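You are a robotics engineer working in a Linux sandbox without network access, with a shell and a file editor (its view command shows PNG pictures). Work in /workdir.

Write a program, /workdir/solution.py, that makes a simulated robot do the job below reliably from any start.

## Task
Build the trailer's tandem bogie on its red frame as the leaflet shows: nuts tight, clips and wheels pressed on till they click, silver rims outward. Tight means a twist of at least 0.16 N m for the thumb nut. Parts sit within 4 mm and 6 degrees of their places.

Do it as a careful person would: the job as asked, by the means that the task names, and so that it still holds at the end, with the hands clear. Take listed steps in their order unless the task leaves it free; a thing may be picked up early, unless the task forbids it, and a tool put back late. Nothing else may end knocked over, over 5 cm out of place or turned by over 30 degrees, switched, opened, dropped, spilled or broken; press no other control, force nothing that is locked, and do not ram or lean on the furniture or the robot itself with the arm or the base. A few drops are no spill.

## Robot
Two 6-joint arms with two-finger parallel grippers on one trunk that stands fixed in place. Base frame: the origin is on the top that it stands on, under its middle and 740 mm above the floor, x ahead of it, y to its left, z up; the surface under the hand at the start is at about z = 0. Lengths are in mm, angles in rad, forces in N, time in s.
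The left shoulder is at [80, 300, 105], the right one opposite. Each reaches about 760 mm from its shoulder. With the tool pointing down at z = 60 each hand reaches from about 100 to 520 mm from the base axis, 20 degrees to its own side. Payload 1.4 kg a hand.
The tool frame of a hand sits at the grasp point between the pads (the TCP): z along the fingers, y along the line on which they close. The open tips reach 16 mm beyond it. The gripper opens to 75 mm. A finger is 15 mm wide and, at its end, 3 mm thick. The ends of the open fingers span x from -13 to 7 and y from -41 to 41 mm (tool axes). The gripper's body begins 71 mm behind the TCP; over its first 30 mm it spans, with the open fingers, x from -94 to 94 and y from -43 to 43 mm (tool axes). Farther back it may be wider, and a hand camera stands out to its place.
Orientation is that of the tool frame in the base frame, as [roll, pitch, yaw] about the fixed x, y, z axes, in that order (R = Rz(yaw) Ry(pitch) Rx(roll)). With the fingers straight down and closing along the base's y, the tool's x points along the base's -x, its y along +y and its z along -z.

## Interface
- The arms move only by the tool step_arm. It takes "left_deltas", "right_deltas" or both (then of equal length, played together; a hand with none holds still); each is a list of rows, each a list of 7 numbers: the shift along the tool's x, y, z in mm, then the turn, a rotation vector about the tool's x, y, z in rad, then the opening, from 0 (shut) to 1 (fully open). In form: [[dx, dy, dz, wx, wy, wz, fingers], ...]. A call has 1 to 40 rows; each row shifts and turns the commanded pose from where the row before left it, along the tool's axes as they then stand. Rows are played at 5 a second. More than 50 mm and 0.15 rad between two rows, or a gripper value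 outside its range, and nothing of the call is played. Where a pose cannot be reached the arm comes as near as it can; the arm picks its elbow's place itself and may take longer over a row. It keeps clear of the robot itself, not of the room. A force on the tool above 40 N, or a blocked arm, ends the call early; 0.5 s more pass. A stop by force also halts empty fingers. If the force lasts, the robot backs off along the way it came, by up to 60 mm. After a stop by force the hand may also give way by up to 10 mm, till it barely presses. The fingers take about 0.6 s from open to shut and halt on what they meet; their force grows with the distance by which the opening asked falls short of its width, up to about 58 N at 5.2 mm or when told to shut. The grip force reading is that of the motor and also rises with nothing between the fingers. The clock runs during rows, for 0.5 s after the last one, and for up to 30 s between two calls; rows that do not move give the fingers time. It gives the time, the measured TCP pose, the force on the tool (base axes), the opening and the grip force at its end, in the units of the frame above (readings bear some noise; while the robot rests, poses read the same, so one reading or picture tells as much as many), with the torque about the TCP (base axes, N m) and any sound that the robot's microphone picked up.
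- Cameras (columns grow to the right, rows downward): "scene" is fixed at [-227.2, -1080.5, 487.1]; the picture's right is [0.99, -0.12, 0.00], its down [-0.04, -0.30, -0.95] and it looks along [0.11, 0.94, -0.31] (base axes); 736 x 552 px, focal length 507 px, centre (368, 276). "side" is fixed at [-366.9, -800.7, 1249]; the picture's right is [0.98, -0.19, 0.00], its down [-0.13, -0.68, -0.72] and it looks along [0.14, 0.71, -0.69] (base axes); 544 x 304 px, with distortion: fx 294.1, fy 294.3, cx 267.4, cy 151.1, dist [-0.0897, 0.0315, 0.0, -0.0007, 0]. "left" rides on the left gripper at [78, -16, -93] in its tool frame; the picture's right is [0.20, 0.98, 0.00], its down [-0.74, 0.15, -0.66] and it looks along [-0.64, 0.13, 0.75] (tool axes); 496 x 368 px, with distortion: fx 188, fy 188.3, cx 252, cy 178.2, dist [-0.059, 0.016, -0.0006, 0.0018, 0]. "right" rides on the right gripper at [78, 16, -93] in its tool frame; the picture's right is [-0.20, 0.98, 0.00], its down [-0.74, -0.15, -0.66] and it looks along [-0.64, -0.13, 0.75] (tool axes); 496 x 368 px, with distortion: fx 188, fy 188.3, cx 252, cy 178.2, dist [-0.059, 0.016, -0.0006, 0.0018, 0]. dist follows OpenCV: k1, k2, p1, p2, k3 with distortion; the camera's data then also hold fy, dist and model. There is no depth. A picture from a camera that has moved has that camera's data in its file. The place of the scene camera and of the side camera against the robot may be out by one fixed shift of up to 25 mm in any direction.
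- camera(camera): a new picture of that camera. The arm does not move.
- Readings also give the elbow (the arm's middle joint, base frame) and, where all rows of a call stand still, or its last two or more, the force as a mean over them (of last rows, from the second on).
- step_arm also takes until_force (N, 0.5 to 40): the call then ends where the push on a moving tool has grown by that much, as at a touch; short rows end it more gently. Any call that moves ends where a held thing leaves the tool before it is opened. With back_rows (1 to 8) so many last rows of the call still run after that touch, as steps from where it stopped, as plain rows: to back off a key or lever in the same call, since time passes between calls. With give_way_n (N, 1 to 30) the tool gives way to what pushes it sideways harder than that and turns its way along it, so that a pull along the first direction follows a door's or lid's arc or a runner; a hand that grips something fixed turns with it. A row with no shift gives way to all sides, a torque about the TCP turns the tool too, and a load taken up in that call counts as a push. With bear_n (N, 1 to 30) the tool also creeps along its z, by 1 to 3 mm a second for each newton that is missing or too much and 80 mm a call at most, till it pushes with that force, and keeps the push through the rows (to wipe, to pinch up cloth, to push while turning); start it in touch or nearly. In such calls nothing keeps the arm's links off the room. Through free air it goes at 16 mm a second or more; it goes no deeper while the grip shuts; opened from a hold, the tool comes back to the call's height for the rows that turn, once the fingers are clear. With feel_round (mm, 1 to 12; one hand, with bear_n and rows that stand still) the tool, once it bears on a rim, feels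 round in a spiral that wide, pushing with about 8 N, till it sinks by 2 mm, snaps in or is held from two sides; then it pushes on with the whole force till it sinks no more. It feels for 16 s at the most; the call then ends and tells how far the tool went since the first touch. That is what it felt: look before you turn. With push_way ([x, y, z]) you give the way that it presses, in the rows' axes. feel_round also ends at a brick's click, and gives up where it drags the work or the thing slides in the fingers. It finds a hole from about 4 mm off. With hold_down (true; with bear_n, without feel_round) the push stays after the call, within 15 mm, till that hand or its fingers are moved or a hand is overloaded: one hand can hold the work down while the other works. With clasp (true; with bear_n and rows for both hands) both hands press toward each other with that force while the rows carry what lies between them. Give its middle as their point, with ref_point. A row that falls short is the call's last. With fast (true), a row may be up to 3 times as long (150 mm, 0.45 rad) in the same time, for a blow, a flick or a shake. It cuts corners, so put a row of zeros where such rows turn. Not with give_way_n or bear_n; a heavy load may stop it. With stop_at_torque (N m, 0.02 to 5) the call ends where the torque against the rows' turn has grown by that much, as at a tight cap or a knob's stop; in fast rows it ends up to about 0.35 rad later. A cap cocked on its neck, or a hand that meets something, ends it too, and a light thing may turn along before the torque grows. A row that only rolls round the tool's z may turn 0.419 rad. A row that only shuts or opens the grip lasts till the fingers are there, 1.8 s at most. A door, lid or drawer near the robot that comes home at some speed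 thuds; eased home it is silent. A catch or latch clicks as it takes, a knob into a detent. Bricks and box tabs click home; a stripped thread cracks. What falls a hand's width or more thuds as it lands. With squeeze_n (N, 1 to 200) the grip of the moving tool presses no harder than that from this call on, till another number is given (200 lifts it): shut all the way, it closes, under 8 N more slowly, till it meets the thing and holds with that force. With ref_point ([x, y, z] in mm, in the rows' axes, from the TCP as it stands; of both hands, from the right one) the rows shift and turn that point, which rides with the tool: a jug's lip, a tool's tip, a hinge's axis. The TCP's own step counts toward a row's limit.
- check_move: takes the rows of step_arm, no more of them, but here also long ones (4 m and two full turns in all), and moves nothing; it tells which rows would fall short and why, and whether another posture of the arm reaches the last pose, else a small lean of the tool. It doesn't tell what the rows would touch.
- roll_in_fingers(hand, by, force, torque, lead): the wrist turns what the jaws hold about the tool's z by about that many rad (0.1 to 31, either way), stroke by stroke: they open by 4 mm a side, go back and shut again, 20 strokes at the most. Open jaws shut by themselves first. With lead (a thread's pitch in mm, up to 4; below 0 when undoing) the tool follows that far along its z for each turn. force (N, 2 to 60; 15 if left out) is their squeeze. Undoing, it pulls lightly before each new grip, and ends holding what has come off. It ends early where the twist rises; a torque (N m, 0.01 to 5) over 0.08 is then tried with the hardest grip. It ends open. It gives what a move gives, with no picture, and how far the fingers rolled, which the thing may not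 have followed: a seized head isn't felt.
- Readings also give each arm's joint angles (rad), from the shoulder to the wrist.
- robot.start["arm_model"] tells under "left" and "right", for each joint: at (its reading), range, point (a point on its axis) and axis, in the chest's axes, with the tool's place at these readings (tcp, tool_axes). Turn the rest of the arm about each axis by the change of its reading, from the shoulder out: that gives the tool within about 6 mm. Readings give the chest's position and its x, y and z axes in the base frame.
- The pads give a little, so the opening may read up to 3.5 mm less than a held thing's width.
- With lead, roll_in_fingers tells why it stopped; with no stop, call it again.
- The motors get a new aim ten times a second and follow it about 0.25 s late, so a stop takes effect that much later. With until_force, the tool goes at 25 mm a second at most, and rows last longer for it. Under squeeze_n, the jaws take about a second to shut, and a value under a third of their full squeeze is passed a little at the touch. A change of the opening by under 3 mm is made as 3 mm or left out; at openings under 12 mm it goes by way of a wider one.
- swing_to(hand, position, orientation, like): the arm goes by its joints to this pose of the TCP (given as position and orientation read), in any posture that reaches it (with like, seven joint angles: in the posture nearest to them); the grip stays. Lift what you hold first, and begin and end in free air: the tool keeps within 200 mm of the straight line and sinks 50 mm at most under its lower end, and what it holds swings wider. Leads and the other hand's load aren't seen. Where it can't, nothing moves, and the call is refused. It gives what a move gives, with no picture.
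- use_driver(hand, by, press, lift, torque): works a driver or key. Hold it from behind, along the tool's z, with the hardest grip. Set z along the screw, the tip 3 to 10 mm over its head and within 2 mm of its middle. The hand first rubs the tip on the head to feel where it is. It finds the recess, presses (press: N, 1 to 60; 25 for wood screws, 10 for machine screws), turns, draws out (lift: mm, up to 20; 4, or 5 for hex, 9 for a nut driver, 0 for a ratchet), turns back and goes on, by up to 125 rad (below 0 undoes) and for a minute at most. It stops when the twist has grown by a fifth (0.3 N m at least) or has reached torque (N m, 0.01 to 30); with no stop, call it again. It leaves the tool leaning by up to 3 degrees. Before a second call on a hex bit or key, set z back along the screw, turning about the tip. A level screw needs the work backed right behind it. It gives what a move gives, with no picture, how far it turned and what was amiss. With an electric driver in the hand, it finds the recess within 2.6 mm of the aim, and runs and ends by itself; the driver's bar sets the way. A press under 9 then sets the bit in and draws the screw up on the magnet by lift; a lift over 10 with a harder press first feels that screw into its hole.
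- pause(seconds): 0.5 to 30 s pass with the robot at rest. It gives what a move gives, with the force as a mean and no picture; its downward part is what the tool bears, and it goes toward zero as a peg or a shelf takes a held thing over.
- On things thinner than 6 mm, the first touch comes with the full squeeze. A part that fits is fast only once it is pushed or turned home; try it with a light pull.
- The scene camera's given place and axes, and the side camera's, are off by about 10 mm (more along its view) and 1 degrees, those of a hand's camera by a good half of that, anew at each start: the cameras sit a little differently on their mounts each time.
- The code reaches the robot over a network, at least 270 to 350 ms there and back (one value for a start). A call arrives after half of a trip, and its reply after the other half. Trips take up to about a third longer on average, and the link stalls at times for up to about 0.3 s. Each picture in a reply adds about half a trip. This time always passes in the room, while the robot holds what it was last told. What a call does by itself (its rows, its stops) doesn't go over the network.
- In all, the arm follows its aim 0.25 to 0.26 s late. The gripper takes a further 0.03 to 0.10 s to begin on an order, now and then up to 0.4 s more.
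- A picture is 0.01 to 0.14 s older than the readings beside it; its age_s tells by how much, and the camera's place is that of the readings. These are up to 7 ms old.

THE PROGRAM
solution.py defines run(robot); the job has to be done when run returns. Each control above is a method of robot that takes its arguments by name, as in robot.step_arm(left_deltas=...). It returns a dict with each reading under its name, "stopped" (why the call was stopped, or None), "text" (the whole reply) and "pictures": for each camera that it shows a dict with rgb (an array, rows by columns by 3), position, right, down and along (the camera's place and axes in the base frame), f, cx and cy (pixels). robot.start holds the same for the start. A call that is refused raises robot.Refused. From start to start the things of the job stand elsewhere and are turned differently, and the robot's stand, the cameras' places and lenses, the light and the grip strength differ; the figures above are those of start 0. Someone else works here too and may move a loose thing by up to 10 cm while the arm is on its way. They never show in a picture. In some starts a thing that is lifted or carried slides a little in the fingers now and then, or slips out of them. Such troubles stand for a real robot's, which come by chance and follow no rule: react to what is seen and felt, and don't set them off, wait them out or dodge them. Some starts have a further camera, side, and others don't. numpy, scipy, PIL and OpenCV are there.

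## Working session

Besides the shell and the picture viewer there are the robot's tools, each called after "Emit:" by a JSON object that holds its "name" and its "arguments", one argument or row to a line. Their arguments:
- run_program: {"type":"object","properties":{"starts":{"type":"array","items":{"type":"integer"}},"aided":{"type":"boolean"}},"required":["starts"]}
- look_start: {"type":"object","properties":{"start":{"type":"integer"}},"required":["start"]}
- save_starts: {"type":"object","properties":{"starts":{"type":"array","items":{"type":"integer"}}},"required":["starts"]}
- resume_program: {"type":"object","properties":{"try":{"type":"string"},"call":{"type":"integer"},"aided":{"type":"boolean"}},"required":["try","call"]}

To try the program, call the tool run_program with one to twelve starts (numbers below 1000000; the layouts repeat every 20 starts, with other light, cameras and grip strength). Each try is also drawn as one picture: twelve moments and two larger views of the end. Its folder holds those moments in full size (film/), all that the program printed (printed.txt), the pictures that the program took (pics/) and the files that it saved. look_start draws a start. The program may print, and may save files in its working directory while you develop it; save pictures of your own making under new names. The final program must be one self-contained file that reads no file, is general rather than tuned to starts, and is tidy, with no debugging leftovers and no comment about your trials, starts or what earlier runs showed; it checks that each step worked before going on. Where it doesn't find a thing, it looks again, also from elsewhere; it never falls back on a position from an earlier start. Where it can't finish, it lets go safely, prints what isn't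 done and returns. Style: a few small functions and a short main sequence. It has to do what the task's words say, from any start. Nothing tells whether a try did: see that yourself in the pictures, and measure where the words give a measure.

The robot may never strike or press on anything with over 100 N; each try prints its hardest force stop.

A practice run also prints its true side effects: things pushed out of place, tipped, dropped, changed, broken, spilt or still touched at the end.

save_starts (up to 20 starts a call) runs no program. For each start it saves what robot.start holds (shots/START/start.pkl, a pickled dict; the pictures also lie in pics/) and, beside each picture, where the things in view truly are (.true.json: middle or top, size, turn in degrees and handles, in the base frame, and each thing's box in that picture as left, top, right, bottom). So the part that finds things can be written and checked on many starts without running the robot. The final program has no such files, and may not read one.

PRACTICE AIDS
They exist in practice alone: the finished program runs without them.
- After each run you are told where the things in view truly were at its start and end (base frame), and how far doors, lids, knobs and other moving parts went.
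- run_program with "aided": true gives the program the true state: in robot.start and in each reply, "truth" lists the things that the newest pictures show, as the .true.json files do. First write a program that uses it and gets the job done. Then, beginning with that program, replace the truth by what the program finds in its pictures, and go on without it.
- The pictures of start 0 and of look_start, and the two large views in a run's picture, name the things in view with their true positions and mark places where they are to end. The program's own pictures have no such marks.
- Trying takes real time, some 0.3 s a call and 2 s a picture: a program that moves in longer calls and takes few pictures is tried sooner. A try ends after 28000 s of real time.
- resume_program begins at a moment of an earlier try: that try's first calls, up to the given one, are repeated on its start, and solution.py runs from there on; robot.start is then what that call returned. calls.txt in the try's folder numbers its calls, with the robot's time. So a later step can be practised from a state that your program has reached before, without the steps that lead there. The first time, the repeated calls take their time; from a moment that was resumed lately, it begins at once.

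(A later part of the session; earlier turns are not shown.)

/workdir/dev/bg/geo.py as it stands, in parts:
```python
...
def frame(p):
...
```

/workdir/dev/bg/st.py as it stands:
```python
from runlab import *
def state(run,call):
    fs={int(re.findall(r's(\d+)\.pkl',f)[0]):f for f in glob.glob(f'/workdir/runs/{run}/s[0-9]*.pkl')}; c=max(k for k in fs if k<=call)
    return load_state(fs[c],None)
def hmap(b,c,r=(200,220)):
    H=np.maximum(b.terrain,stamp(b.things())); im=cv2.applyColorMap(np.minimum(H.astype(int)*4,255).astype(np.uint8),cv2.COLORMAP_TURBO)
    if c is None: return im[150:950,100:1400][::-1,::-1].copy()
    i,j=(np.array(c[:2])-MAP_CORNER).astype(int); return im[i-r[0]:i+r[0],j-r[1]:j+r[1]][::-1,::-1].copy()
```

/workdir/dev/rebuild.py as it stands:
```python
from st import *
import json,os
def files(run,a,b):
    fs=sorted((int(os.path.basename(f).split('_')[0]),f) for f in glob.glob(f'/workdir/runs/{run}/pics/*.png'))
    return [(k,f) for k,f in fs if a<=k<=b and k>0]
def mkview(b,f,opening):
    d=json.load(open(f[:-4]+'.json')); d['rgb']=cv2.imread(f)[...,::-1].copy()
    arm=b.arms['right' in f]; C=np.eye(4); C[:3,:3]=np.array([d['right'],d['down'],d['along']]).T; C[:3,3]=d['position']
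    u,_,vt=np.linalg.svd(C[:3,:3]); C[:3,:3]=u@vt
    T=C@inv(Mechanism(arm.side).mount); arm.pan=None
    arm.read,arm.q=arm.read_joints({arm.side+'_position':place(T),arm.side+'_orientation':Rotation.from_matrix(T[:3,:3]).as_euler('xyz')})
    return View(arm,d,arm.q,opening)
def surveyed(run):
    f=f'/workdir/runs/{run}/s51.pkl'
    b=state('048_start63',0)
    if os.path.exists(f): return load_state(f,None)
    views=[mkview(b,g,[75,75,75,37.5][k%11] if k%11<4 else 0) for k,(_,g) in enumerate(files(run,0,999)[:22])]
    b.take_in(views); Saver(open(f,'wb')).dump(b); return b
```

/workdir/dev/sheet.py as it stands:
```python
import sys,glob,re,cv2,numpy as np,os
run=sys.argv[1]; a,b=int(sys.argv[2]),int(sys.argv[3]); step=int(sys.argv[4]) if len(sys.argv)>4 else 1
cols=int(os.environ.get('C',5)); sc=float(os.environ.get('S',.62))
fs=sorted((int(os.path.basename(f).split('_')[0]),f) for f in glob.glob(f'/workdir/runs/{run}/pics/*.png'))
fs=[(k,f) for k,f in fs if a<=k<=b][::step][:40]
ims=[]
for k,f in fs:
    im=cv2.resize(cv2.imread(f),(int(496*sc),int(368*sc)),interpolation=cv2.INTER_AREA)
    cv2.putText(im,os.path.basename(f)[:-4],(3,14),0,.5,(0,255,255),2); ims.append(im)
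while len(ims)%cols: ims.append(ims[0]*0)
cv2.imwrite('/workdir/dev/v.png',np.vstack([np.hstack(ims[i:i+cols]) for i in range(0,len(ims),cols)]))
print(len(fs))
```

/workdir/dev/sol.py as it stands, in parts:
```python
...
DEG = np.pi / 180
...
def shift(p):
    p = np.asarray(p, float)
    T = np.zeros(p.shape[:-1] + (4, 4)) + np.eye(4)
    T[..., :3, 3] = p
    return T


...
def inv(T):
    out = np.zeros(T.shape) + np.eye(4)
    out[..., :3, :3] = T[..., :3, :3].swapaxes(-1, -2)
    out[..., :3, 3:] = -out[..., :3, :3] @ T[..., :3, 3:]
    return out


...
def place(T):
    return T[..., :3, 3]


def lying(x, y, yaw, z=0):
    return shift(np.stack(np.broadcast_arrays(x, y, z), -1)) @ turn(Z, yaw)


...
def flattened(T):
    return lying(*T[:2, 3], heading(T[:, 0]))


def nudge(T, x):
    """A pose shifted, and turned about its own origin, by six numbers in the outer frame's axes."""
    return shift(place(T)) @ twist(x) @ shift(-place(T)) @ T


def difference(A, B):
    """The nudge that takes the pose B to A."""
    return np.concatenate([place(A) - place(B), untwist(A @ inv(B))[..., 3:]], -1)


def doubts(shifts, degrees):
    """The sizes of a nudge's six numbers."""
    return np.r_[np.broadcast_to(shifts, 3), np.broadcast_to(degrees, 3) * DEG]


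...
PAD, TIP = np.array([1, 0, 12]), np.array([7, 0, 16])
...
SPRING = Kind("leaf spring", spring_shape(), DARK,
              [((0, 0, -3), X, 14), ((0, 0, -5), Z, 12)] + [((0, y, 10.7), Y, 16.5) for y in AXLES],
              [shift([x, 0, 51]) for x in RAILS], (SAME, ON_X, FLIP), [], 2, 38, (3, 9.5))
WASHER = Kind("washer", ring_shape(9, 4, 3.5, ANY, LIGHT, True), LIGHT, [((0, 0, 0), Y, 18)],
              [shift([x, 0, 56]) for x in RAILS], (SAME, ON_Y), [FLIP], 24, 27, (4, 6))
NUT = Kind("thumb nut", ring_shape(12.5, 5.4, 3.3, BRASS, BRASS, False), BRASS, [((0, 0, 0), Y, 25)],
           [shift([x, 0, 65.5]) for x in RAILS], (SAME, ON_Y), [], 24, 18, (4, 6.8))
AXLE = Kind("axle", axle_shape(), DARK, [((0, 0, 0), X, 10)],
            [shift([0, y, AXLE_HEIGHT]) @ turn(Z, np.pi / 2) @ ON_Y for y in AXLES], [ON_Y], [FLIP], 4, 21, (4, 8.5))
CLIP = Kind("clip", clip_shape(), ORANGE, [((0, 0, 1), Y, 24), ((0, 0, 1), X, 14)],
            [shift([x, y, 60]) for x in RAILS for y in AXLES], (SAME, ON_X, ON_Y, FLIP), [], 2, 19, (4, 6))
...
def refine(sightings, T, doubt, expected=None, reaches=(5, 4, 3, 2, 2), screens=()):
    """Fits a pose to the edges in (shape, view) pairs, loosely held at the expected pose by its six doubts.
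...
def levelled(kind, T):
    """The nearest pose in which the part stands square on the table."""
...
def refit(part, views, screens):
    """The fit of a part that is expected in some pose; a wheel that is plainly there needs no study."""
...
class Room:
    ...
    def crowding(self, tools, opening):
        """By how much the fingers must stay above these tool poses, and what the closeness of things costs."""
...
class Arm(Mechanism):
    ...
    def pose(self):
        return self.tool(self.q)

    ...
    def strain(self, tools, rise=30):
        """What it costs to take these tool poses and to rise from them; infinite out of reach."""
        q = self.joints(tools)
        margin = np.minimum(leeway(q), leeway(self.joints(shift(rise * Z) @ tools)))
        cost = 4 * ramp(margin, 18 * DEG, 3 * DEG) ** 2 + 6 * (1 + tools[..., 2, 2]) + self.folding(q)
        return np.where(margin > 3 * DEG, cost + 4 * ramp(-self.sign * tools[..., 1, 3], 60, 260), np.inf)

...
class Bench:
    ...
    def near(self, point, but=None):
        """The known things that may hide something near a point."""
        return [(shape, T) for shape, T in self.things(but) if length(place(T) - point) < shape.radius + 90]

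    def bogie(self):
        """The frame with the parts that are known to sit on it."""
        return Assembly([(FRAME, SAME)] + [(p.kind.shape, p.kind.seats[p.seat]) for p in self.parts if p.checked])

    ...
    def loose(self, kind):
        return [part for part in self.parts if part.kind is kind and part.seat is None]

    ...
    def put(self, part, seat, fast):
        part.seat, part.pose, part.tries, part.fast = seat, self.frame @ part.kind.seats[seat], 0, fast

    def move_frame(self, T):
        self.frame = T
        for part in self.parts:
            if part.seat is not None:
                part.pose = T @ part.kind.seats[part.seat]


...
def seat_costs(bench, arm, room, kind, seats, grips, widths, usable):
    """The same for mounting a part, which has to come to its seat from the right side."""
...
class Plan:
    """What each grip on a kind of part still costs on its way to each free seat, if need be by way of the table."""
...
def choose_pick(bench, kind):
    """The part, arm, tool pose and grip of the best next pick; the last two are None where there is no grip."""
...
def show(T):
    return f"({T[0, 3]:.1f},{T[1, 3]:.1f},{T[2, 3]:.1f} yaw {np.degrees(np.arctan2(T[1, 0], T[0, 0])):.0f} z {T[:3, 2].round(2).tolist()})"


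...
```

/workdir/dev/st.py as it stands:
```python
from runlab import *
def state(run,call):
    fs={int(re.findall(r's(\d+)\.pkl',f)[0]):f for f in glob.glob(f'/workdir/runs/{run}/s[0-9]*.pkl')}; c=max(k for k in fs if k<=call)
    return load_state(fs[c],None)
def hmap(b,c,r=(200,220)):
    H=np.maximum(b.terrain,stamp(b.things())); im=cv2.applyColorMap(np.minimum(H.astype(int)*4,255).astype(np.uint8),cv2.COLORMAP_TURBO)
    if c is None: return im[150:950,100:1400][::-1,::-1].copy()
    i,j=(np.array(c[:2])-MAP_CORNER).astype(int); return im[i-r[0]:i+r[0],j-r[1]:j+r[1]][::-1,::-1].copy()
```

```bash
cd /workdir; cat src/g_motion.py src/f_heights.py
```

```text
# ---------------------------------------------------------------- moving

STIFFNESS = np.array([80, 80, 80, 10, 10, 10]) * 1000
PLAY = np.array([.25, .72, .6, .5, .47, .36]) * DEG
PARKED = np.array([[60, -300, 0], [40, -230, 360]])
POLE = (0 * Z, np.array([-84, 0, 400]), 43), (0 * Z, 42 * Z, 78)
HAND_CORNERS = np.array([(x, y * s, z) for x, y, z in ((-77, 44, -68), (-2, 51, -76), (0, 43, 0), (-44, 0, -172))
                         for s in (-1, 1)])
SWELL = .2, .4, .55, .7, .8, .9, 1, 1, 1, 1, .7, .4, .15, 0
RISES = np.array([0, 2, 6, 12, 20, 30, 45, 60, 80, 100, 125])


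def subdivided(path):
    """The joint angles along a path, near enough to one another for a row each."""
    out = [path[:1]]
    for a, b in zip(path, path[1:]):
        poses = forward(np.linspace(a, b, 9))
        steps = 8 * untwist(inv(poses[:-1]) @ poses[1:])
        rows = max(length(steps[:, :3]).max() / 35, length(steps[:, 3:]).max() / .14, abs(b - a).max() / .14)
        out.append(np.linspace(a, b, int(rows) + 2)[1:])
    return np.concatenate(out)


class Arm(Mechanism):
    """One arm of the robot. Friction leaves each joint behind its aim, so the aim leads by the joint's play."""

    def __init__(self, robot, side):
        super().__init__(side)
        self.robot, self.fingers, self.sounds, self.play = robot, WIDEST, "", PLAY
        self.part = self.held = self.taken = self.grasp = self.popped = None
        self.note(robot.start)
        self.aim = self.read

    @property
    def pose(self):
        return self.tool(self.q)

    def note(self, reply):
        self.read, self.q = self.read_joints(reply)
        self.opening, self.force = self.readings(reply, "opening", "force")
        self.torque, = self.readings(reply, "wrist_torque")  #D
        self.listen(reply)

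    def listen(self, reply):
        """Gathers the sounds; a pop that isn't from pulling at a clip is noted with the hand's place."""
        heard = str(reply.get("heard", ""))
        self.sounds += heard
        if "pop" in heard and not (self.part and self.part.kind is CLIP):
            self.popped = place(self.pose)

    def command(self, aims, **options):
        """Takes the motors' aim through these joint angles."""
        aims = np.clip(aims, LOWER + .015, UPPER - .015)
        poses = forward(subdivided(np.array([self.aim, *aims])))
        rows = np.c_[untwist(inv(poses[:-1]) @ poses[1:]), np.full(len(poses) - 1, self.fingers / WIDEST)]
        for k in range(0, len(rows), 40):
            try:
                reply = self.robot.step_arm(**{self.side + "_deltas": rows[k:k + 40].tolist()}, **options)
            except self.robot.Refused as refusal:
                raise Trouble(refusal)
            self.note(reply)
            if reply["stopped"] or "out of reach" in reply["text"] or "now the measured" in reply["text"]:
                self.aim_here(reply)
                raise Trouble(reply["stopped"]) if reply["stopped"] else Short("the arm fell short")
        self.aim = aims[-1]

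    def aim_here(self, reply):
        """After a stop the motors' aim isn't known, so it is set to where the arm stands."""
        self.aim = self.read
        position, orientation, like = self.readings(reply, "position", "orientation", "joint angles")
        with suppress(self.robot.Refused):
            self.note(self.robot.swing_to(hand=self.side, position=position, orientation=orientation, like=like))
        log("resync", difference(forward(self.read), forward(self.aim))[:3], leeway(self.read) / DEG)  #D

    def wake(self):
        """A stop of the other arm changes this one's aim too, so it is set anew after a rest."""
        reply = self.robot.pause(seconds=.5)
        self.note(reply)
        log("wake", self.side, difference(forward(self.read), forward(self.aim))[:3])  #D
        self.aim_here(reply)

    def follow(self, path, **options):
        """Takes the joints through these angles, and learns their play from those that end on the move."""
        lead, aims = self.aim - self.read, []
        for before, q in zip([self.q, *path], path):
            way = np.sign(q - before)
            sag = lead - lead.clip(-1.3 * self.play, 1.3 * self.play)
            moving = sag + way * np.maximum(way * (lead - sag), .75 * self.play)
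            lead = np.where(abs(q - before) > .07 * DEG, moving, sag + .7 * (lead - sag))
            aims.append(q + self.read - self.q + lead)
        raw = self.aim, self.read  #D
        self.command(aims, **options)
        log("raw", self.side, len(path), *[(v / DEG).round(3).tolist() for v in (*raw, self.aim, self.read, path[-1] - self.q)], level=5)  #D
        play = (way * (self.aim - self.read)).clip(0, 3 * PLAY)
        self.play = self.play + .08 * (play - self.play) * (way * (self.q - before) > .6 * DEG)
        log("play", self.side, (self.play / DEG).round(2).tolist(), np.where(way * (self.q - before) > .6 * DEG, way * (self.aim - self.read) / DEG, np.nan).round(2).tolist(), way, level=4)  #D

    def relax(self):
        """Stops pressing."""
        self.command(np.linspace(self.aim, self.read, 4)[1:])

    def grip(self, opening, squeeze=200):
        self.fingers = min(opening, WIDEST)
        self.command([self.aim], squeeze_n=squeeze)

    def look(self):
        reply = self.robot.camera(camera=self.side)
        self.listen(reply)
        keep_picture(self, reply)  #D
        return View(self, reply["pictures"][self.side], self.q, self.opening)

    def solved(self, T):
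        q = self.joints(T)
        if (leeway(q) < 0).any():
            raise Trouble("a pose is out of reach")
        return q

    def settle(self, T, within=.8, tries=6):
        """Corrects till the pads are where a tool pose puts them."""
        misses = [np.zeros(3)] * 2
        for _ in range(tries):
            miss = difference(self.pose @ shift(PAD), T @ shift(PAD))
            misses.append(miss[:3])
            if length(miss[:3]) < within and length(miss[3:]) < within * DEG:
                break
            gaps = misses[-3:] @ unit(miss[:3])
            if gaps.min() > max(8, .7 * gaps[0]):
                raise Trouble("the hand is held up")
            with suppress(Short):
                self.follow([self.solved(T)])
        log("settle", _, miss[:3], miss[3:] / DEG, level=2)  #D

    def creep(self, T, way, step):
        """Goes straight along a direction to a tool pose, by small steps till it stalls; returns what is left."""
        left, limit = [np.inf] * 3 + [(place(T) - place(self.pose)) @ way], min(way @ self.force, 0) - 17
        while left[-1] > .7 and left[-1] < left[-4] - 1 and way @ self.force > limit:
            with suppress(Short):
                self.follow([self.solved(shift(-way * max(left[-1] - step, 0)) @ T)])
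            left.append((place(T) - place(self.pose)) @ way)
            log("creep", round(left[-1], 1), difference(self.pose, T)[:3] + way * left[-1], self.force, level=3)  #D
        return left[-1]

    def draws(self, T, way, far):
        """Draws the hand gently back from a tool pose, along a way; returns whether it came, or is caught."""
        return any(self.creep(shift(way * (far + more)) @ T, way, 3 + more) <= 3 + more for more in (0, 5))

    def press(self, force, point):
        """Pushes with a point of the tool by a force that grows, stays a while and goes again."""
        rates = place((self.tool(self.q + np.eye(6) * 1e-4) - self.pose) @ shift(point)) * 1e4
        self.command(self.read + np.outer(SWELL, rates @ force / STIFFNESS))

    def folding(self, q):
        """The cost of the hand's coming near its own arm, the parked one or the camera's pole, or over its shoulder."""
        poses = [self.base @ T for T in chain(q + self.errors[:6])]
        points = apply(poses[-1], np.r_[HAND_CORNERS, [place(self.mount) - 21 * Z]])
        shoulder, elbow = place(poses[1])[..., None, :], place(poses[2])[..., None, :]
        rods = [(shoulder, elbow, 66), (shoulder * [1, 1, 0], shoulder - 35 * Z, 87),
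                (*PARKED * [1, self.sign, 1], 90), *POLE]
        gap = np.min([to_segment(points, a, b) - radius for a, b, radius in rods], 0).min(-1)
        tucked = ramp(q[..., 2], 120 * DEG, 126 * DEG) * ramp(q[..., 3], 72 * DEG, 79 * DEG)
        outward = place(inv(poses[0]) @ poses[4])[..., 0]
        return ((12 - gap).clip(0) / 4) ** 2 + 8 * tucked + (130 - outward).clip(0)

    def strain(self, tools, rise=30):
        """What it costs to take these tool poses and to rise from them; infinite out of reach."""
        q = self.joints(tools)
        margin = np.minimum(leeway(q), leeway(self.joints(shift(rise * Z) @ tools)))
        cost = 4 * ramp(margin, 18 * DEG, 3 * DEG) ** 2 + 6 * (1 + tools[..., 2, 2]) + self.folding(q)
        return np.where(margin > 3 * DEG, cost + 4 * ramp(-self.sign * tools[..., 1, 3], 60, 260), np.inf)

    def extent(self):
        """Points on the hand and on what it holds, in the tool frame."""
        load = [apply(self.held, self.part.kind.shape.skin(150)[0])] if self.part else []
        fingers = finger_points(max(self.opening, self.fingers))[::2]
        return np.concatenate([fingers, BODY_POINTS, *load]).astype(np.float32)

    def riser(self, room, T):
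        """The joint angles straight up from a tool pose, till the hand is clear or the arm reaches no higher."""
        needed = 20 - above(room.berth, apply(T, self.extent())).min()
        q = self.joints(shift(RISES[:np.searchsorted(RISES, needed) + 1, None] * Z) @ T)
        return q[np.cumprod(leeway(q) > 2 * DEG) > 0]

    def route_costs(self, room, corners):
        """What it costs to go from corner to corner by the joints: for the length, and for coming near to things."""
        q = np.hstack([np.linspace(corners[:, k], corners[:, k + 1], n, axis=1) for k, n in enumerate((9, 26, 9))])
        points = apply(self.tool(q).astype(np.float32), self.extent())
        near, wide, berth = ((24 - above(heights, points).min(-1)).clip(0, 60)
                             for heights in (room.near, room.wide, room.berth))
        risk = (near ** 2 + wide ** 2) / 20 + berth / 2 + 3 * self.folding(q)
        strides = length(np.diff(points[:, :, ::20], axis=1)).max(-1)
        return ((risk[:, 1:] + risk[:, :-1]) * strides).sum(1) / 400 + abs(np.diff(corners, axis=1)).sum((1, 2)) / 2

    def route(self, room, end):
        """A way by the joints, bent as far as the room asks."""
        corners = np.linspace(self.q, end, 7)[[0, 1, 5, 6]]
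        upward = -abs(RNG.standard_normal((48, 2, 6))) * [0, 1, 1, 1, 0, 0]
        for bends in (upward, *RNG.standard_normal((4, 48, 2, 6)) * [[[[.6]]], [[[.4]]], [[[.3]]], [[[.2]]]]):
            tries = corners + np.pad(bends * np.linspace(0, .5, 48)[:, None, None], ((0, 0), (1, 1), (0, 0)))
            tries[:, 1:3] = tries[:, 1:3].clip(LOWER + .06, UPPER - .06)
            corners = tries[self.route_costs(room, tries).argmin()]
        log("route", round(self.route_costs(room, corners[None])[0], 1), level=2)  #D
        return corners[1:]

    def rise(self, room):
        path = self.riser(room, self.pose)[1:]
        if len(path):
            self.follow(path)

    def travel(self, room, T, opening=None):
        """Goes straight up, over everything, and straight down to a tool pose."""
        self.solved(T)
        self.rise(room)
        self.fingers = self.fingers if opening is None else min(opening, WIDEST)
        down = np.r_[[self.joints(T)], self.riser(room, T)[1:]][::-1]
        self.follow([*self.route(room, down[0]), down[0], *down])
        log("arrived", round(length(place(self.pose) - place(T))), level=2)  #D
        if length(place(self.pose) - place(T)) > 28:
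            raise Trouble("the hand is held up")
# ---------------------------------------------------------------- what stands in the way

MAP_CORNER, MAP_SIZE = np.array([-200, -720]), (1000, 1440)
LEVELS = np.array([0, 6, 12, 20, 28, 40, 55, 75, 100, 130, 170, 255], np.uint8)
BOARD = 10
CLEARANCE = 14


def carve(views):
    """A map of heights by the millimetre: the lowest level through which the views see wood, or a board's."""
    ground = np.dstack([np.moveaxis(np.mgrid[2:MAP_SIZE[0]:4, 2:MAP_SIZE[1]:4], 0, -1) + MAP_CORNER,
                        np.zeros(np.array(MAP_SIZE) // 4)]).astype(np.float32)
    votes, voters = np.zeros((2,) + LEVELS.shape + ground.shape[:2])
    votes[-1], tan = 2, 0
    for view in views:
        wood = cv2.erode(view.tan, np.ones((3, 3))).ravel()
        for k in np.flatnonzero(LEVELS < place(view.pose)[2] - 40):
            seen = apply((inv(view.pose) @ shift(LEVELS[k] * Z)).astype(np.float32), ground)
            cells = view.cells(seen)
            near = view.clear.ravel()[cells] & (seen[..., 2] > 20) & ((seen ** 2).sum(-1) < 520 ** 2)
            voters[k] += near
            votes[k] += near & (wood[cells] > 0)
            tan = tan + wood[cells] * near * float(k == 1)
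    tan = (tan / votes[1].clip(1)).astype(np.uint8)
    boards = (cv2.medianBlur(tan, 3) > cv2.medianBlur(np.maximum(tan, 85), 51) + 18.) * np.uint8(BOARD)
    boards = cv2.morphologyEx(boards, cv2.MORPH_OPEN, np.ones((7, 7)))
    heights = np.maximum(LEVELS[(votes >= np.maximum(2, .4 * voters)).argmax(0)], boards)
    return cv2.resize(cv2.medianBlur(heights, 3), MAP_SIZE[::-1], interpolation=cv2.INTER_NEAREST)


def open_up(heights):
    """What shows no wood is the robot's foot in front, the floor at the left, and the leaning leaflet at the back."""
    front = heights[:110 - MAP_CORNER[0]]
    front[front > 40] = 40
    bare = (heights[100 - MAP_CORNER[0]:600 - MAP_CORNER[0]] == 0).mean(0) > .5
    heights[:, np.flatnonzero(bare).max(initial=1100) - 12:] = 0
    back = heights[470 - MAP_CORNER[0]:, -340 - MAP_CORNER[1]:340 - MAP_CORNER[1]]
    tall = cv2.morphologyEx((back > 90).astype(np.uint8), cv2.MORPH_CLOSE, np.ones((5, 61)))
    depth = np.maximum.accumulate(cv2.morphologyEx(tall, cv2.MORPH_OPEN, np.ones((5, 61)))).cumsum(0)
    back[depth > 0] = (8 + 2.1 * depth[depth > 0]).clip(0, 255)


def stamp(things):
    """The map of the heights of (shape, pose) pairs."""
    heights = np.zeros(MAP_SIZE, np.uint8)
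    solids = [apply(T, hull.points) for shape, T in things for hull in shape.hulls]
    for corners in sorted(solids, key=lambda corners: corners[:, 2].max()):
        rim = cv2.convexHull(((corners[:, :2] - MAP_CORNER)[:, ::-1] * 16).astype(np.int32))
        cv2.fillConvexPoly(heights, rim, round(np.clip(corners[:, 2].max(), 1, 255)), shift=4)
    return heights


def widened(heights, by):
    return cv2.dilate(heights, np.ones((2 * by + 1,) * 2))


def above(heights, points):
    """How far each point lies above a map."""
    i, j = np.moveaxis((points[..., :2] + (.5 - MAP_CORNER).astype(points.dtype)).astype(np.int32), -1, 0)
    return points[..., 2] - heights[i.clip(0, MAP_SIZE[0] - 1), j.clip(0, MAP_SIZE[1] - 1)]


class Room:
    """The heights of the known things, bare and with a wide berth, and of everything with a small and a wide margin."""

    def __init__(self, terrain, things):
        self.known = stamp(things)
        self.near = widened(np.maximum(terrain, self.known), 2)
        self.wide = widened(self.near, 10)
        self.berth = np.maximum(self.wide, widened(self.known, 32))

    def crowding(self, tools, opening):
        """By how much the fingers must stay above these tool poses, and what the closeness of things costs."""
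        tools = tools.astype(np.float32)
        fingers = apply(tools, np.concatenate([finger_points(opening), finger_points(opening + CLEARANCE)], -2))
        lift = (1 - above(self.known, fingers)).max(-1).clip(0)
        close = (-above(self.near, fingers).min(-1) - lift).clip(0)
        body = apply(tools, BODY_POINTS)
        known, near, wide = (above(heights, body).min(-1) + lift for heights in (self.known, self.near, self.wide))
        cost = close / 2.5 + (12 - wide).clip(0, 36) / 4 - near.clip(None, 0) / 1.5
        return lift, np.where((known > 3) & (near > -25), cost, np.inf)
```

```bash
cd /workdir/dev; cat > /tmp/a.py <<'E'
from rebuild import *
import sol
b=surveyed('058_start131')
b.move_frame(lying(426,11,3*DEG))
for kind in (SPRING,WASHER,NUT,AXLE):
    for k,p in enumerate(b.loose(kind)): b.put(p,k,True); p.checked=True
clips=b.loose(CLIP)
for last in range(4):
    for p in clips: p.seat=None; p.checked=False
    for p,k in zip(clips[:3],[k for k in range(4) if k!=last]): b.put(p,k,True); p.checked=True
    c=clips[3]; c.pose=levelled(CLIP,lying(257,7,0)); b.busy=b.arms[0]
    try:
        plan=Plan(b,CLIP)
    except Exception as e: print(last,e); continue
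    print('seat',last,place(b.frame@CLIP.seats[last]).round(), plan.onward.min().round(1))
    for a in range(2):
        for g in range(2):
            o=plan.onward[0,a,g]
            print('  ',a,g,[(k,round(float(o[k]),1)) for k in np.flatnonzero(o<80)])
E
time PYTHONPATH=.:$PYTHONPATH python /tmp/a.py | tail -40
```

```text
seat 0 [395. -43.  60.] 5.3
   0 0 [(np.int64(15), 10.3), (np.int64(16), 9.9)]
   0 1 [(np.int64(15), 10.3), (np.int64(16), 9.9)]
   1 0 [(np.int64(15), 10.3), (np.int64(16), 7.3), (np.int64(17), 5.3)]
   1 1 [(np.int64(15), 10.3), (np.int64(16), 7.3), (np.int64(17), 5.3)]
seat 1 [389.  62.  60.] 7.2
   0 0 [(np.int64(15), 10.1), (np.int64(16), 8.8), (np.int64(17), 7.2)]
   0 1 [(np.int64(15), 10.1), (np.int64(16), 8.8), (np.int64(17), 7.2)]
   1 0 [(np.int64(15), 10.1), (np.int64(16), 10.2)]
   1 1 [(np.int64(15), 10.1), (np.int64(16), 10.2)]
seat 2 [463. -40.  60.] 4.1
   0 0 [(np.int64(14), 7.0), (np.int64(15), 4.6)]
   0 1 [(np.int64(14), 7.0), (np.int64(15), 4.6)]
   1 0 [(np.int64(14), 7.0), (np.int64(15), 4.5), (np.int64(16), 4.1)]
   1 1 [(np.int64(14), 7.0), (np.int64(15), 4.5), (np.int64(16), 4.1)]
seat 3 [457.  65.  60.] 8.4
   0 0 [(np.int64(14), 10.9), (np.int64(15), 8.4)]
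   0 1 [(np.int64(14), 10.9), (np.int64(15), 8.4)]
   1 0 [(np.int64(14), 11.0), (np.int64(15), 9.9)]
   1 1 [(np.int64(14), 11.0), (np.int64(15), 9.9)]
real	0m1.055s
user	0m1.380s
sys	0m0.243s
```

```bash
cd /workdir/dev; cat > /tmp/a.py <<'E'
from rebuild import *
import sol
b=surveyed('058_start131')
b.move_frame(lying(426,11,3*DEG))
for kind in (SPRING,WASHER,NUT,AXLE):
    for k,p in enumerate(b.loose(kind)): b.put(p,k,True); p.checked=True
for a,c in ((1150,1160),(1190,1225),(1280,1322),(1372,1382),(1404,1414)):
  for k,f in files('058_start131',a,c):
    v=mkview(b,f,30); T=v.pose@inv(v.arm.mount); print(k,v.arm.side,show(T),place(T@shift(PAD)).round(), round(np.degrees(np.arccos(-T[2,2]))))
clips=b.loose(CLIP)
for last in range(4):
    for p in clips: p.seat=None; p.checked=False
    for p,k in zip(clips[:3],[k for k in range(4) if k!=last]): b.put(p,k,True); p.checked=True
    c=clips[3]; c.pose=levelled(CLIP,lying(257,7,0)); arm=b.busy=b.arms[0]
    room=b.room(c)
    for k in (14,15,16,17):
      out=[]
      for d in ([0,0,0,0,0,0],[1.5,0,0,0,0,0],[-1.5,0,0,0,0,0],[0,0,1.5,0,0,0],[0,0,-1.5,0,0,0],[0,0,0,0,2*DEG,0],[0,0,0,0,-2*DEG,0]):
        held=nudge(inv(CLIP.grips[0,k]),np.array(d,float))
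        out.append(round(seat_costs(b,arm,room,CLIP,[last],inv(held)[None,None],np.array([24.]),True)[0].item(),1))
      print(last,k,out)
E
time PYTHONPATH=.:$PYTHONPATH python /tmp/a.py | tail -60
```

```text
1155 left (469.0,53.5,116.4 yaw 120 z [0.19, -0.32, -0.93]) [471.  51. 105.] 22
1157 left (218.6,291.1,61.3 yaw 90 z [0.0, -0.25, -0.97]) [219. 289.  49.] 15
1160 left (221.6,296.4,61.2 yaw -105 z [0.0, -0.01, -1.0]) [221. 295.  49.] 0
1196 left (405.5,49.6,110.7 yaw 150 z [0.2, -0.11, -0.97]) [407.  49.  99.] 13
1219 left (404.0,88.0,102.2 yaw -90 z [0.01, -0.49, -0.87]) [404.  81.  92.] 30
1222 left (384.9,50.8,116.4 yaw -180 z [0.5, -0.01, -0.87]) [390.  51. 105.] 30
1225 left (393.8,66.3,109.5 yaw 120 z [0.25, -0.42, -0.87]) [396.  62.  99.] 29
1282 right (404.9,-55.9,91.4 yaw -177 z [0.17, 0.0, -0.99]) [406. -56.  79.] 10
1286 right (406.9,-55.3,92.8 yaw -177 z [0.18, 0.01, -0.98]) [408. -55.  81.] 10
1303 right (409.5,-57.1,105.7 yaw -149 z [0.19, 0.11, -0.98]) [411. -56.  94.] 12
1321 right (407.5,-56.5,117.2 yaw -149 z [0.2, 0.12, -0.97]) [409. -56. 105.] 14
1372 left (275.5,-0.9,44.7 yaw -159 z [0.16, 0.06, -0.98]) [277.  -0.  33.] 10
1381 left (271.3,-1.0,48.8 yaw -180 z [0.18, 0.0, -0.98]) [272.  -1.  37.] 10
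1404 left (267.9,-0.1,44.1 yaw 179 z [0.17, 0.01, -0.98]) [269.  -0.  32.] 10
1413 left (269.1,0.1,42.8 yaw 180 z [0.17, 0.01, -0.99]) [270.   0.  31.] 10
0 14 [inf, inf, inf, inf, inf, inf, inf]
0 15 [10.3, 8.4, inf, inf, inf, inf, 8.4]
0 16 [9.9, 8.2, inf, 11.2, 10.3, 8.7, 11.9]
0 17 [inf, inf, inf, inf, inf, inf, inf]
1 14 [inf, inf, inf, inf, inf, inf, inf]
1 15 [10.1, 8.3, inf, inf, inf, inf, 9.8]
1 16 [8.8, 7.0, inf, 8.3, 7.8, 9.0, 8.7]
1 17 [7.2, 5.8, 10.8, 6.8, 5.9, 6.6, 6.9]
2 14 [7.0, 9.1, 5.3, 4.8, 10.4, 8.2, 5.7]
2 15 [4.6, inf, 4.9, 4.1, 7.6, 4.6, 5.7]
2 16 [inf, inf, inf, inf, inf, inf, inf]
2 17 [inf, inf, inf, inf, inf, inf, inf]
3 14 [10.9, 13.0, 9.2, 8.7, 14.3, 10.3, 9.6]
3 15 [8.4, inf, 8.6, 7.9, inf, 8.5, 8.3]
3 16 [inf, inf, 8.2, 7.6, inf, 8.1, inf]
3 17 [inf, inf, inf, inf, inf, inf, inf]
real	0m1.834s
user	0m2.035s
sys	0m0.225s
```

```bash
cd /workdir/dev; cat > /tmp/a.py <<'E'
from rebuild import *
import sol
b=surveyed('058_start131')
for kind in (SPRING,WASHER,NUT,AXLE):
    for k,p in enumerate(b.loose(kind)): b.put(p,k,True); p.checked=True
clips=b.loose(CLIP)
for fr in (lying(438,-3,3*DEG),lying(436,-3,0*DEG),lying(440,-1,5*DEG)):
    b.move_frame(fr); last=1
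    for p in clips: p.seat=None; p.checked=False
    for p,k in zip(clips[:3],[k for k in range(4) if k!=last]): b.put(p,k,True); p.checked=True
    c=clips[3]; c.pose=levelled(CLIP,lying(270,0,0)); arm=b.busy=b.arms[0]
    room=b.room(c)
    for k in (14,15,16,17,18):
      out=[]
      for d in ([0,0,0,0,0,0],[1.5,0,0,0,0,0],[-1.5,0,0,0,0,0],[0,0,1.5,0,0,0],[0,0,-1.5,0,0,0],[0,0,0,0,2*DEG,0],[0,0,0,0,-2*DEG,0]):
        held=nudge(inv(CLIP.grips[0,k]),np.array(d,float))
        tool=b.frame@CLIP.seats[last]@CLIP.symmetries@inv(held)
        st=arm.strain(tool); j=st.argmin(); lift,cr=room.crowding(tool[j:j+1],np.array([24.]))
        out.append((round(seat_costs(b,arm,room,CLIP,[last],inv(held)[None,None],np.array([24.]),True)[0].item(),1),round(float(st[j]),1),round(float(lift[0]),1)))
      print(last,k,out)
    print(choose_pick(b,CLIP)[1].side, show(choose_pick(b,CLIP)[2]))
E
time PYTHONPATH=.:$PYTHONPATH python /tmp/a.py | tail -60
```

```text
1 14 [(inf, 1.4, 9.6), (inf, 1.4, 5.2), (inf, 1.4, 10.5), (inf, 1.4, 8.4), (inf, 1.4, 7.3), (inf, 1.5, 10.0), (inf, 1.3, 9.2)]
1 15 [(10.1, 0.8, 3.9), (8.3, 0.8, 3.1), (inf, 0.8, 8.5), (inf, 0.8, 6.5), (inf, 0.8, 5.2), (inf, 0.9, 4.3), (9.8, 0.7, 3.5)]
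1 16 [(8.8, 0.4, 1.9), (7.0, 0.4, 0.0), (inf, 0.4, 6.6), (8.3, 0.4, 0.5), (7.8, 0.4, 0.0), (9.0, 0.4, 2.3), (8.7, 0.3, 0.0)]
1 17 [(8.7, 1.4, 0.0), (7.3, 1.5, 0.0), (12.2, 1.3, 0.0), (8.3, 1.5, 0.0), (7.3, 1.3, 0.0), (7.5, 0.8, 0.0), (9.0, 2.3, 0.0)]
1 18 [(inf, inf, 0.0), (inf, inf, 0.0), (inf, inf, 0.0), (inf, inf, 0.0), (inf, inf, 0.0), (inf, inf, 0.0), (inf, inf, 0.0)]
choose clip [[8.7]] stops 0 [0.] 0 1
picking 0.1 -3.9 False Grip(width=np.float64(24.0), mounts=np.True_, slant=0)
choose clip [[8.7]] stops 0 [0.] 0 1
picking 0.1 -3.9 False Grip(width=np.float64(24.0), mounts=np.True_, slant=0)
left (268.9,0.0,20.5 yaw 180 z [0.17, 0.0, -0.98])
1 14 [(inf, 1.4, 9.6), (inf, 1.4, 5.2), (inf, 1.4, 10.5), (inf, 1.4, 8.4), (inf, 1.4, 7.3), (inf, 1.5, 10.0), (inf, 1.3, 9.2)]
1 15 [(10.3, 0.8, 3.9), (8.4, 0.8, 3.1), (inf, 0.8, 8.5), (inf, 0.8, 6.5), (inf, 0.8, 5.2), (inf, 0.9, 4.3), (10.0, 0.7, 3.5)]
1 16 [(7.4, 0.4, 0.0), (5.5, 0.4, 0.0), (9.1, 0.4, 2.4), (8.5, 0.4, 0.5), (8.0, 0.4, 0.0), (7.5, 0.4, 2.3), (7.2, 0.3, 0.0)]
1 17 [(8.6, 1.3, 0.0), (7.3, 1.4, 0.0), (10.3, 1.2, 0.0), (8.2, 1.4, 0.0), (7.2, 1.2, 0.0), (7.5, 0.6, 0.0), (9.0, 2.2, 0.0)]
1 18 [(inf, inf, 0.0), (inf, inf, 0.0), (inf, inf, 0.0), (inf, inf, 0.0), (inf, inf, 0.0), (inf, inf, 0.0), (inf, inf, 0.0)]
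choose clip [[7.8]] stops 0 [0.] 0 1
picking 0.4 -3.6 False Grip(width=np.float64(24.0), mounts=np.True_, slant=0)
choose clip [[7.8]] stops 0 [0.] 0 1
picking 0.4 -3.6 False Grip(width=np.float64(24.0), mounts=np.True_, slant=0)
left (266.8,0.0,20.1 yaw 180 z [0.34, 0.0, -0.94])
1 14 [(inf, 1.4, 9.6), (inf, 1.4, 5.2), (inf, 1.4, 10.5), (inf, 1.4, 8.4), (inf, 1.4, 7.3), (inf, 1.5, 10.0), (inf, 1.3, 9.2)]
1 15 [(8.7, 0.8, 3.9), (8.4, 0.8, 3.1), (inf, 0.8, 8.5), (inf, 0.8, 6.5), (inf, 0.8, 5.2), (inf, 0.9, 4.3), (8.4, 0.7, 3.5)]
1 16 [(7.3, 0.4, 1.9), (5.5, 0.4, 0.0), (inf, 0.4, 6.6), (6.8, 0.4, 0.5), (8.0, 0.4, 0.0), (7.5, 0.4, 2.3), (7.2, 0.3, 0.0)]
1 17 [(7.5, 1.5, 0.0), (7.6, 1.5, 0.0), (10.7, 1.4, 0.0), (7.7, 1.6, 0.0), (7.6, 1.4, 0.0), (6.2, 0.8, 0.0), (9.3, 2.4, 0.0)]
1 18 [(inf, inf, 0.0), (inf, inf, 0.0), (inf, inf, 0.0), (inf, inf, 0.0), (inf, inf, 0.0), (inf, inf, 0.0), (inf, inf, 0.0)]
choose clip [[7.6]] stops 0 [0.] 0 1
picking 0.1 -3.9 False Grip(width=np.float64(24.0), mounts=np.True_, slant=0)
choose clip [[7.6]] stops 0 [0.] 0 1
picking 0.1 -3.9 False Grip(width=np.float64(24.0), mounts=np.True_, slant=0)
left (268.9,0.0,20.5 yaw 180 z [0.17, 0.0, -0.98])
real	0m1.470s
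user	0m1.807s
sys	0m0.176s
```

```bash
cd /workdir/dev; python - <<'E'
import cv2,numpy as np
r='/workdir/runs/058_start131/pics/'
ims=[cv2.resize(cv2.imread(r+n+'.png')[20:200,140:380],None,fx=2,fy=2,interpolation=cv2.INTER_CUBIC) for n in ('1155_left','1196_left','1219_left','1222_left','1225_left','1321_right')]
cv2.imwrite('v.png',np.vstack([np.hstack(ims[:3]),np.hstack(ims[3:])]))
E
ls ../runs/058_start131/pics/*.png | xargs -n1 basename | sort -n | awk -F_ '$1>1060 && $1<1340' | tr '\n' ' '
```

```text
1082_right.png 1089_left.png 1091_left.png 1094_left.png 1097_left.png 1108_left.png 1110_left.png 1118_left.png 1138_left.png 1155_left.png 1157_left.png 1160_left.png 1163_left.png 1166_left.png 1179_left.png 1196_left.png 1219_left.png 1222_left.png 1225_left.png 1228_left.png 1231_left.png 1234_left.png 1237_left.png 1247_left.png 1262_right.png 1265_right.png 1268_right.png 1271_right.png 1282_right.png 1286_right.png 1303_right.png 1321_right.png 1328_left.png 1331_left.png 1333_left.png 1337_left.png 
```

View /workdir/dev/v.png

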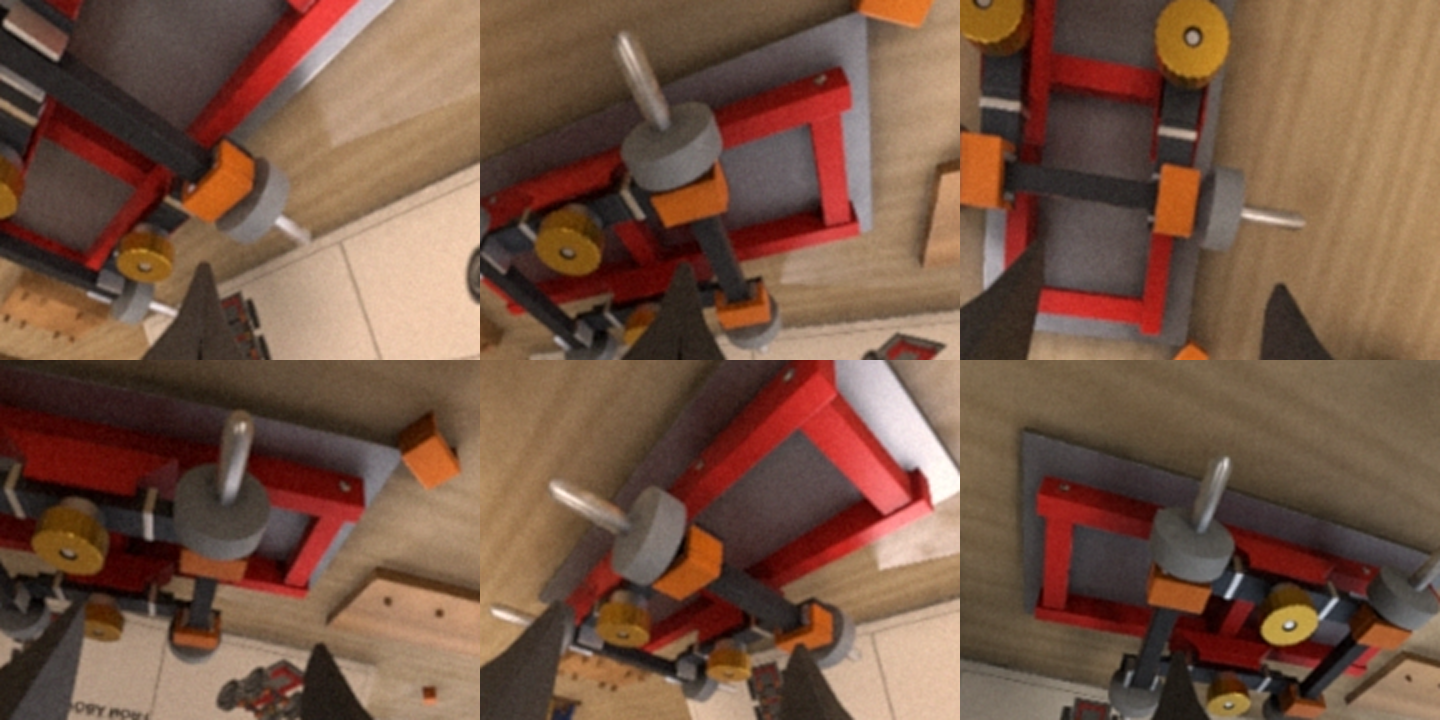

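```bash
cd /workdir/dev; cat > /tmp/a131.py <<'E'
from rebuild import *
import sol
b=surveyed('058_start131')
for kind in (SPRING,WASHER,NUT,AXLE):
    for k,p in enumerate(b.loose(kind)): b.put(p,k,True); p.checked=True
clips=b.loose(CLIP)
b.move_frame(lying(438,-3,3*DEG))
for p,k in zip(clips[:2],(0,3)): b.put(p,k,True); p.checked=True
vs=[mkview(b,f,75) for k,f in files('058_start131',1219,1225)]
T,share,_=refine([(b.bogie(),v) for v in vs],b.frame,doubts((9,9,.5),(.2,.2,4)),b.frame,(9,7,5,4,3,2,2),[])
print(show(T),share); b.move_frame(flattened(T))
c=clips[2]; c.pose=b.frame@CLIP.seats[1]
f=refit(c,vs,b.near(place(c.pose),c)); print(show(f.pose),f.quality,difference(f.pose,c.pose).round(2)); c.pose=f.pose
clips[3].pose=levelled(CLIP,lying(270,0,0)); arm=b.busy=b.arms[0]
p,a,t,g=choose_pick(b,CLIP); print(show(p.pose),p.bound,a.side,t is not None and show(t))
E
time PYTHONPATH=.:$PYTHONPATH python /tmp/a131.py | tail -20; C=6 S=.52 python sheet.py 058_start136 55 216 1
```

```text
(438.9,-0.6,0.6 yaw 3 z [-0.0, -0.01, 1.0]) 0.5287658810469129
(401.3,52.4,60.5 yaw -179 z [0.0, -0.0, 1.0]) 0.7495966447232552 [-1.28  2.13  0.49  0.   -0.    3.12]
choose clip [[16.6, 60.0], [7.8, 9.5]] stops 0 [6. 0.] 1 2
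picking 1.1 -2.9 False Grip(width=np.float64(24.0), mounts=np.True_, slant=0)
(270.0,0.0,7.5 yaw 0 z [0.0, 0.0, 1.0]) 2 right (264.9,0.0,19.4 yaw 180 z [0.5, 0.0, -0.87])
40
real	0m5.015s
user	0m6.133s
sys	0m0.198s
```

View /workdir/dev/v.png

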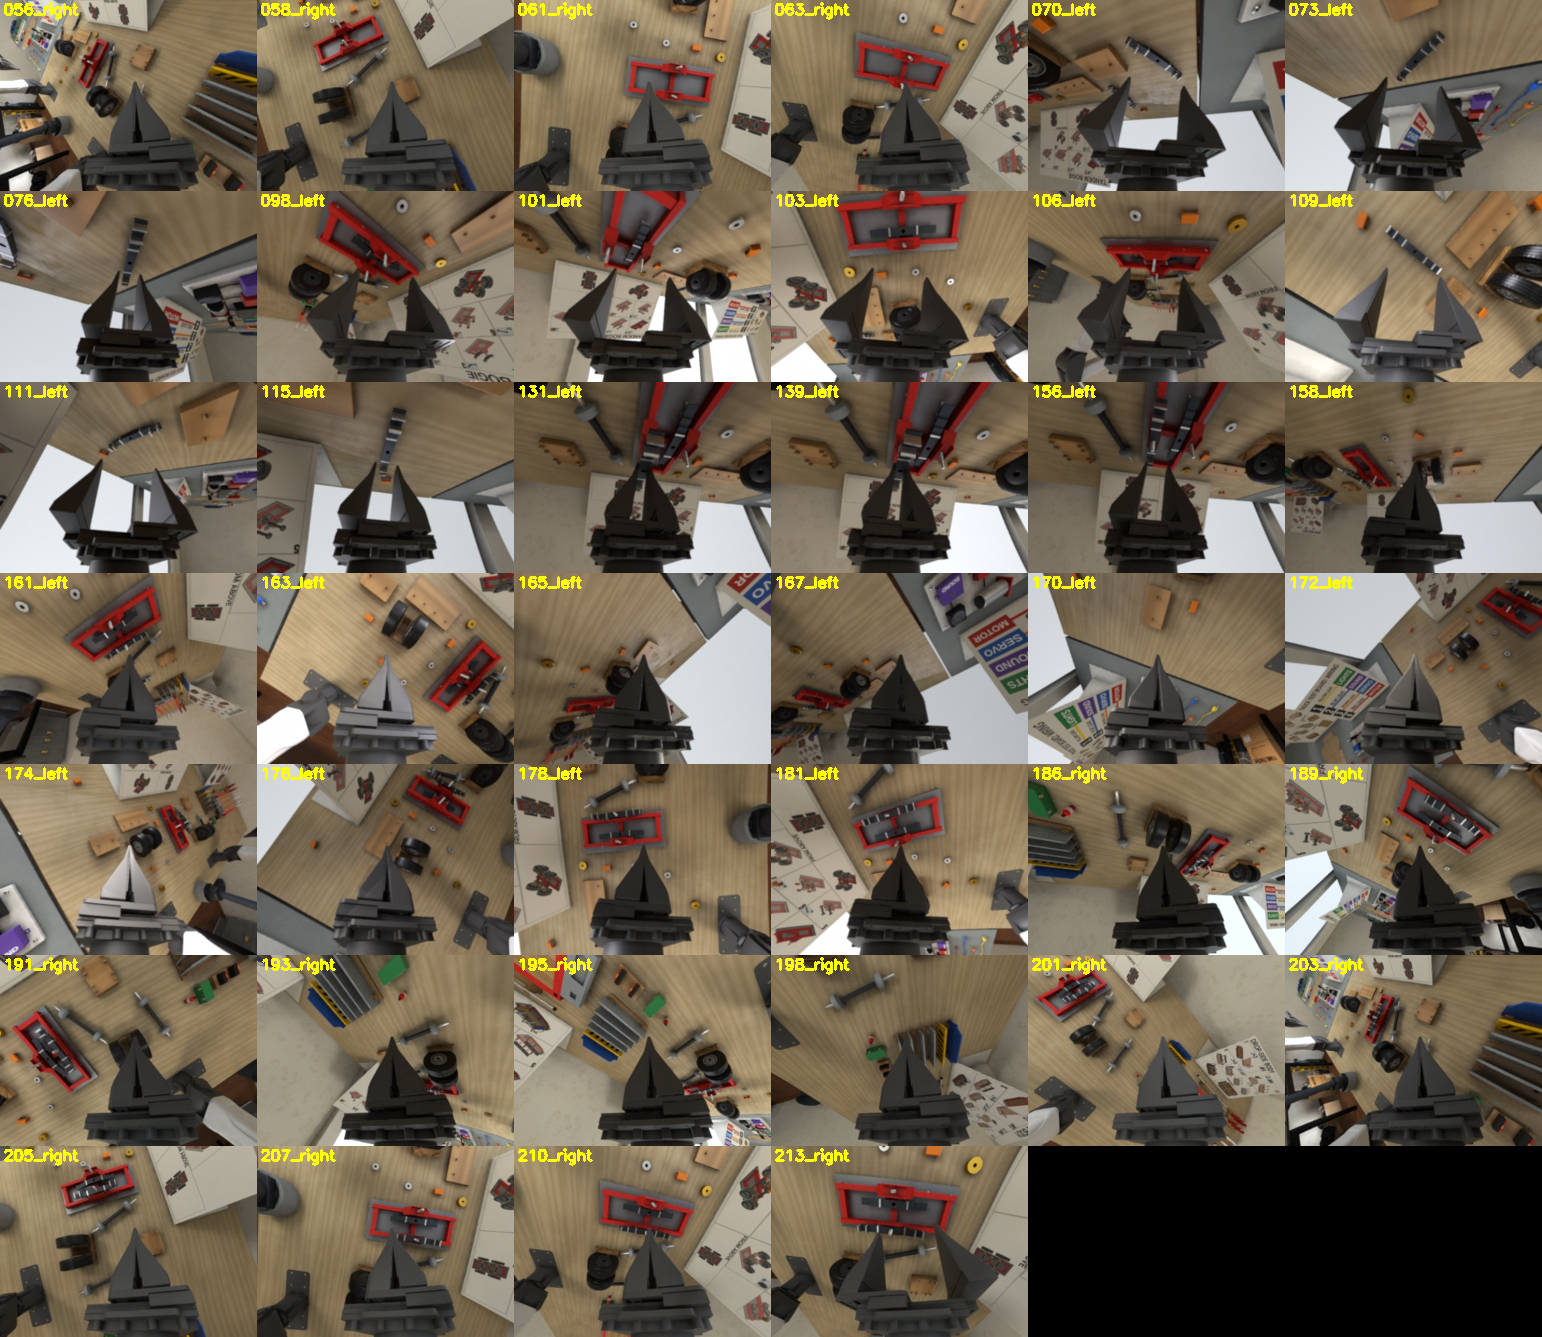

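```bash
cd /workdir/dev; python - <<'E'
import cv2,numpy as np
r='/workdir/runs/058_start136/pics/'
ims=[cv2.resize(cv2.imread(r+n+'.png')[0:200,120:400],None,fx=1.9,fy=1.9,interpolation=cv2.INTER_CUBIC) for n in ('098_left','101_left','103_left','106_left','213_right','156_left')]
cv2.imwrite('v.png',np.vstack([np.hstack(ims[:3]),np.hstack(ims[3:])]))
E
cat > /tmp/a.py <<'E'
from rebuild import *
b=surveyed('058_start136')
print(show(b.frame))
E
time PYTHONPATH=.:$PYTHONPATH python /tmp/a.py | tail -1; sed -n '/^def spring_shape/,/^def ring_shape/p;/^def frame_shape/,/^def spring/p' ../src/b_shapes.py
```

```text
(373.0,-27.4,0.0 yaw 89 z [0.0, -0.0, 1.0])
def frame_shape():
    solids = [(box((-55, 55), (-125, 125), (0, 8)), GREY)]
    solids += [(box((-34, 34), (y - 5.9, y + 5.9), (8, 23.5)), RED) for y in (-105.5, 0, 105.5)]
    for x in (-34, 34):
        solids += [(box((x - 4.9, x + 4.9), (-115, 115), (8, 25.8)), RED),
                   (np.r_[box((x - 10, x + 10), (-34, 34), [25.8]), box((x - 10, x + 10), (-20, 20), [40])], RED),
                   (lathe((3, 40), (3, 69.2), sides=16) + x * X, ANY)]
        solids += [(box((x + 8 * s, x + 10 * s), (-20, 20), (40, 46.2)), RED) for s in (-1, 1)]
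    return Shape(*solids)


def spring_shape():
def spring_shape():
    leaves = (27.5, -11, -7), (37, -7, -4), (48, -4, -1), (64, -1, 1)
    solids = [(box((-7, 7), (-y, y), z), DARK) for y, *z in leaves] + [(lathe((3.6, .9), (3.6, 1.05), sides=16), DARK)]
    for s in (-1, 1):
        solids.append((box((-7.3, 7.3), (24 * s, 27.5 * s), (-11, 1.3)), LIGHT))
        solids += [(np.r_[box((-7, 7), (5.75 * e, 8.25 * e), (1, 9)), box((-7, 7), (7.2 * e, 8.25 * e), [11.4])]
                    + 52.4 * s * Y, LIGHT) for e in (-1, 1)]
    return Shape(*solids)


def ring_shape(radius, half, hole, side, face, mirror):
real	1m43.785s
user	2m17.575s
sys	0m0.526s
```

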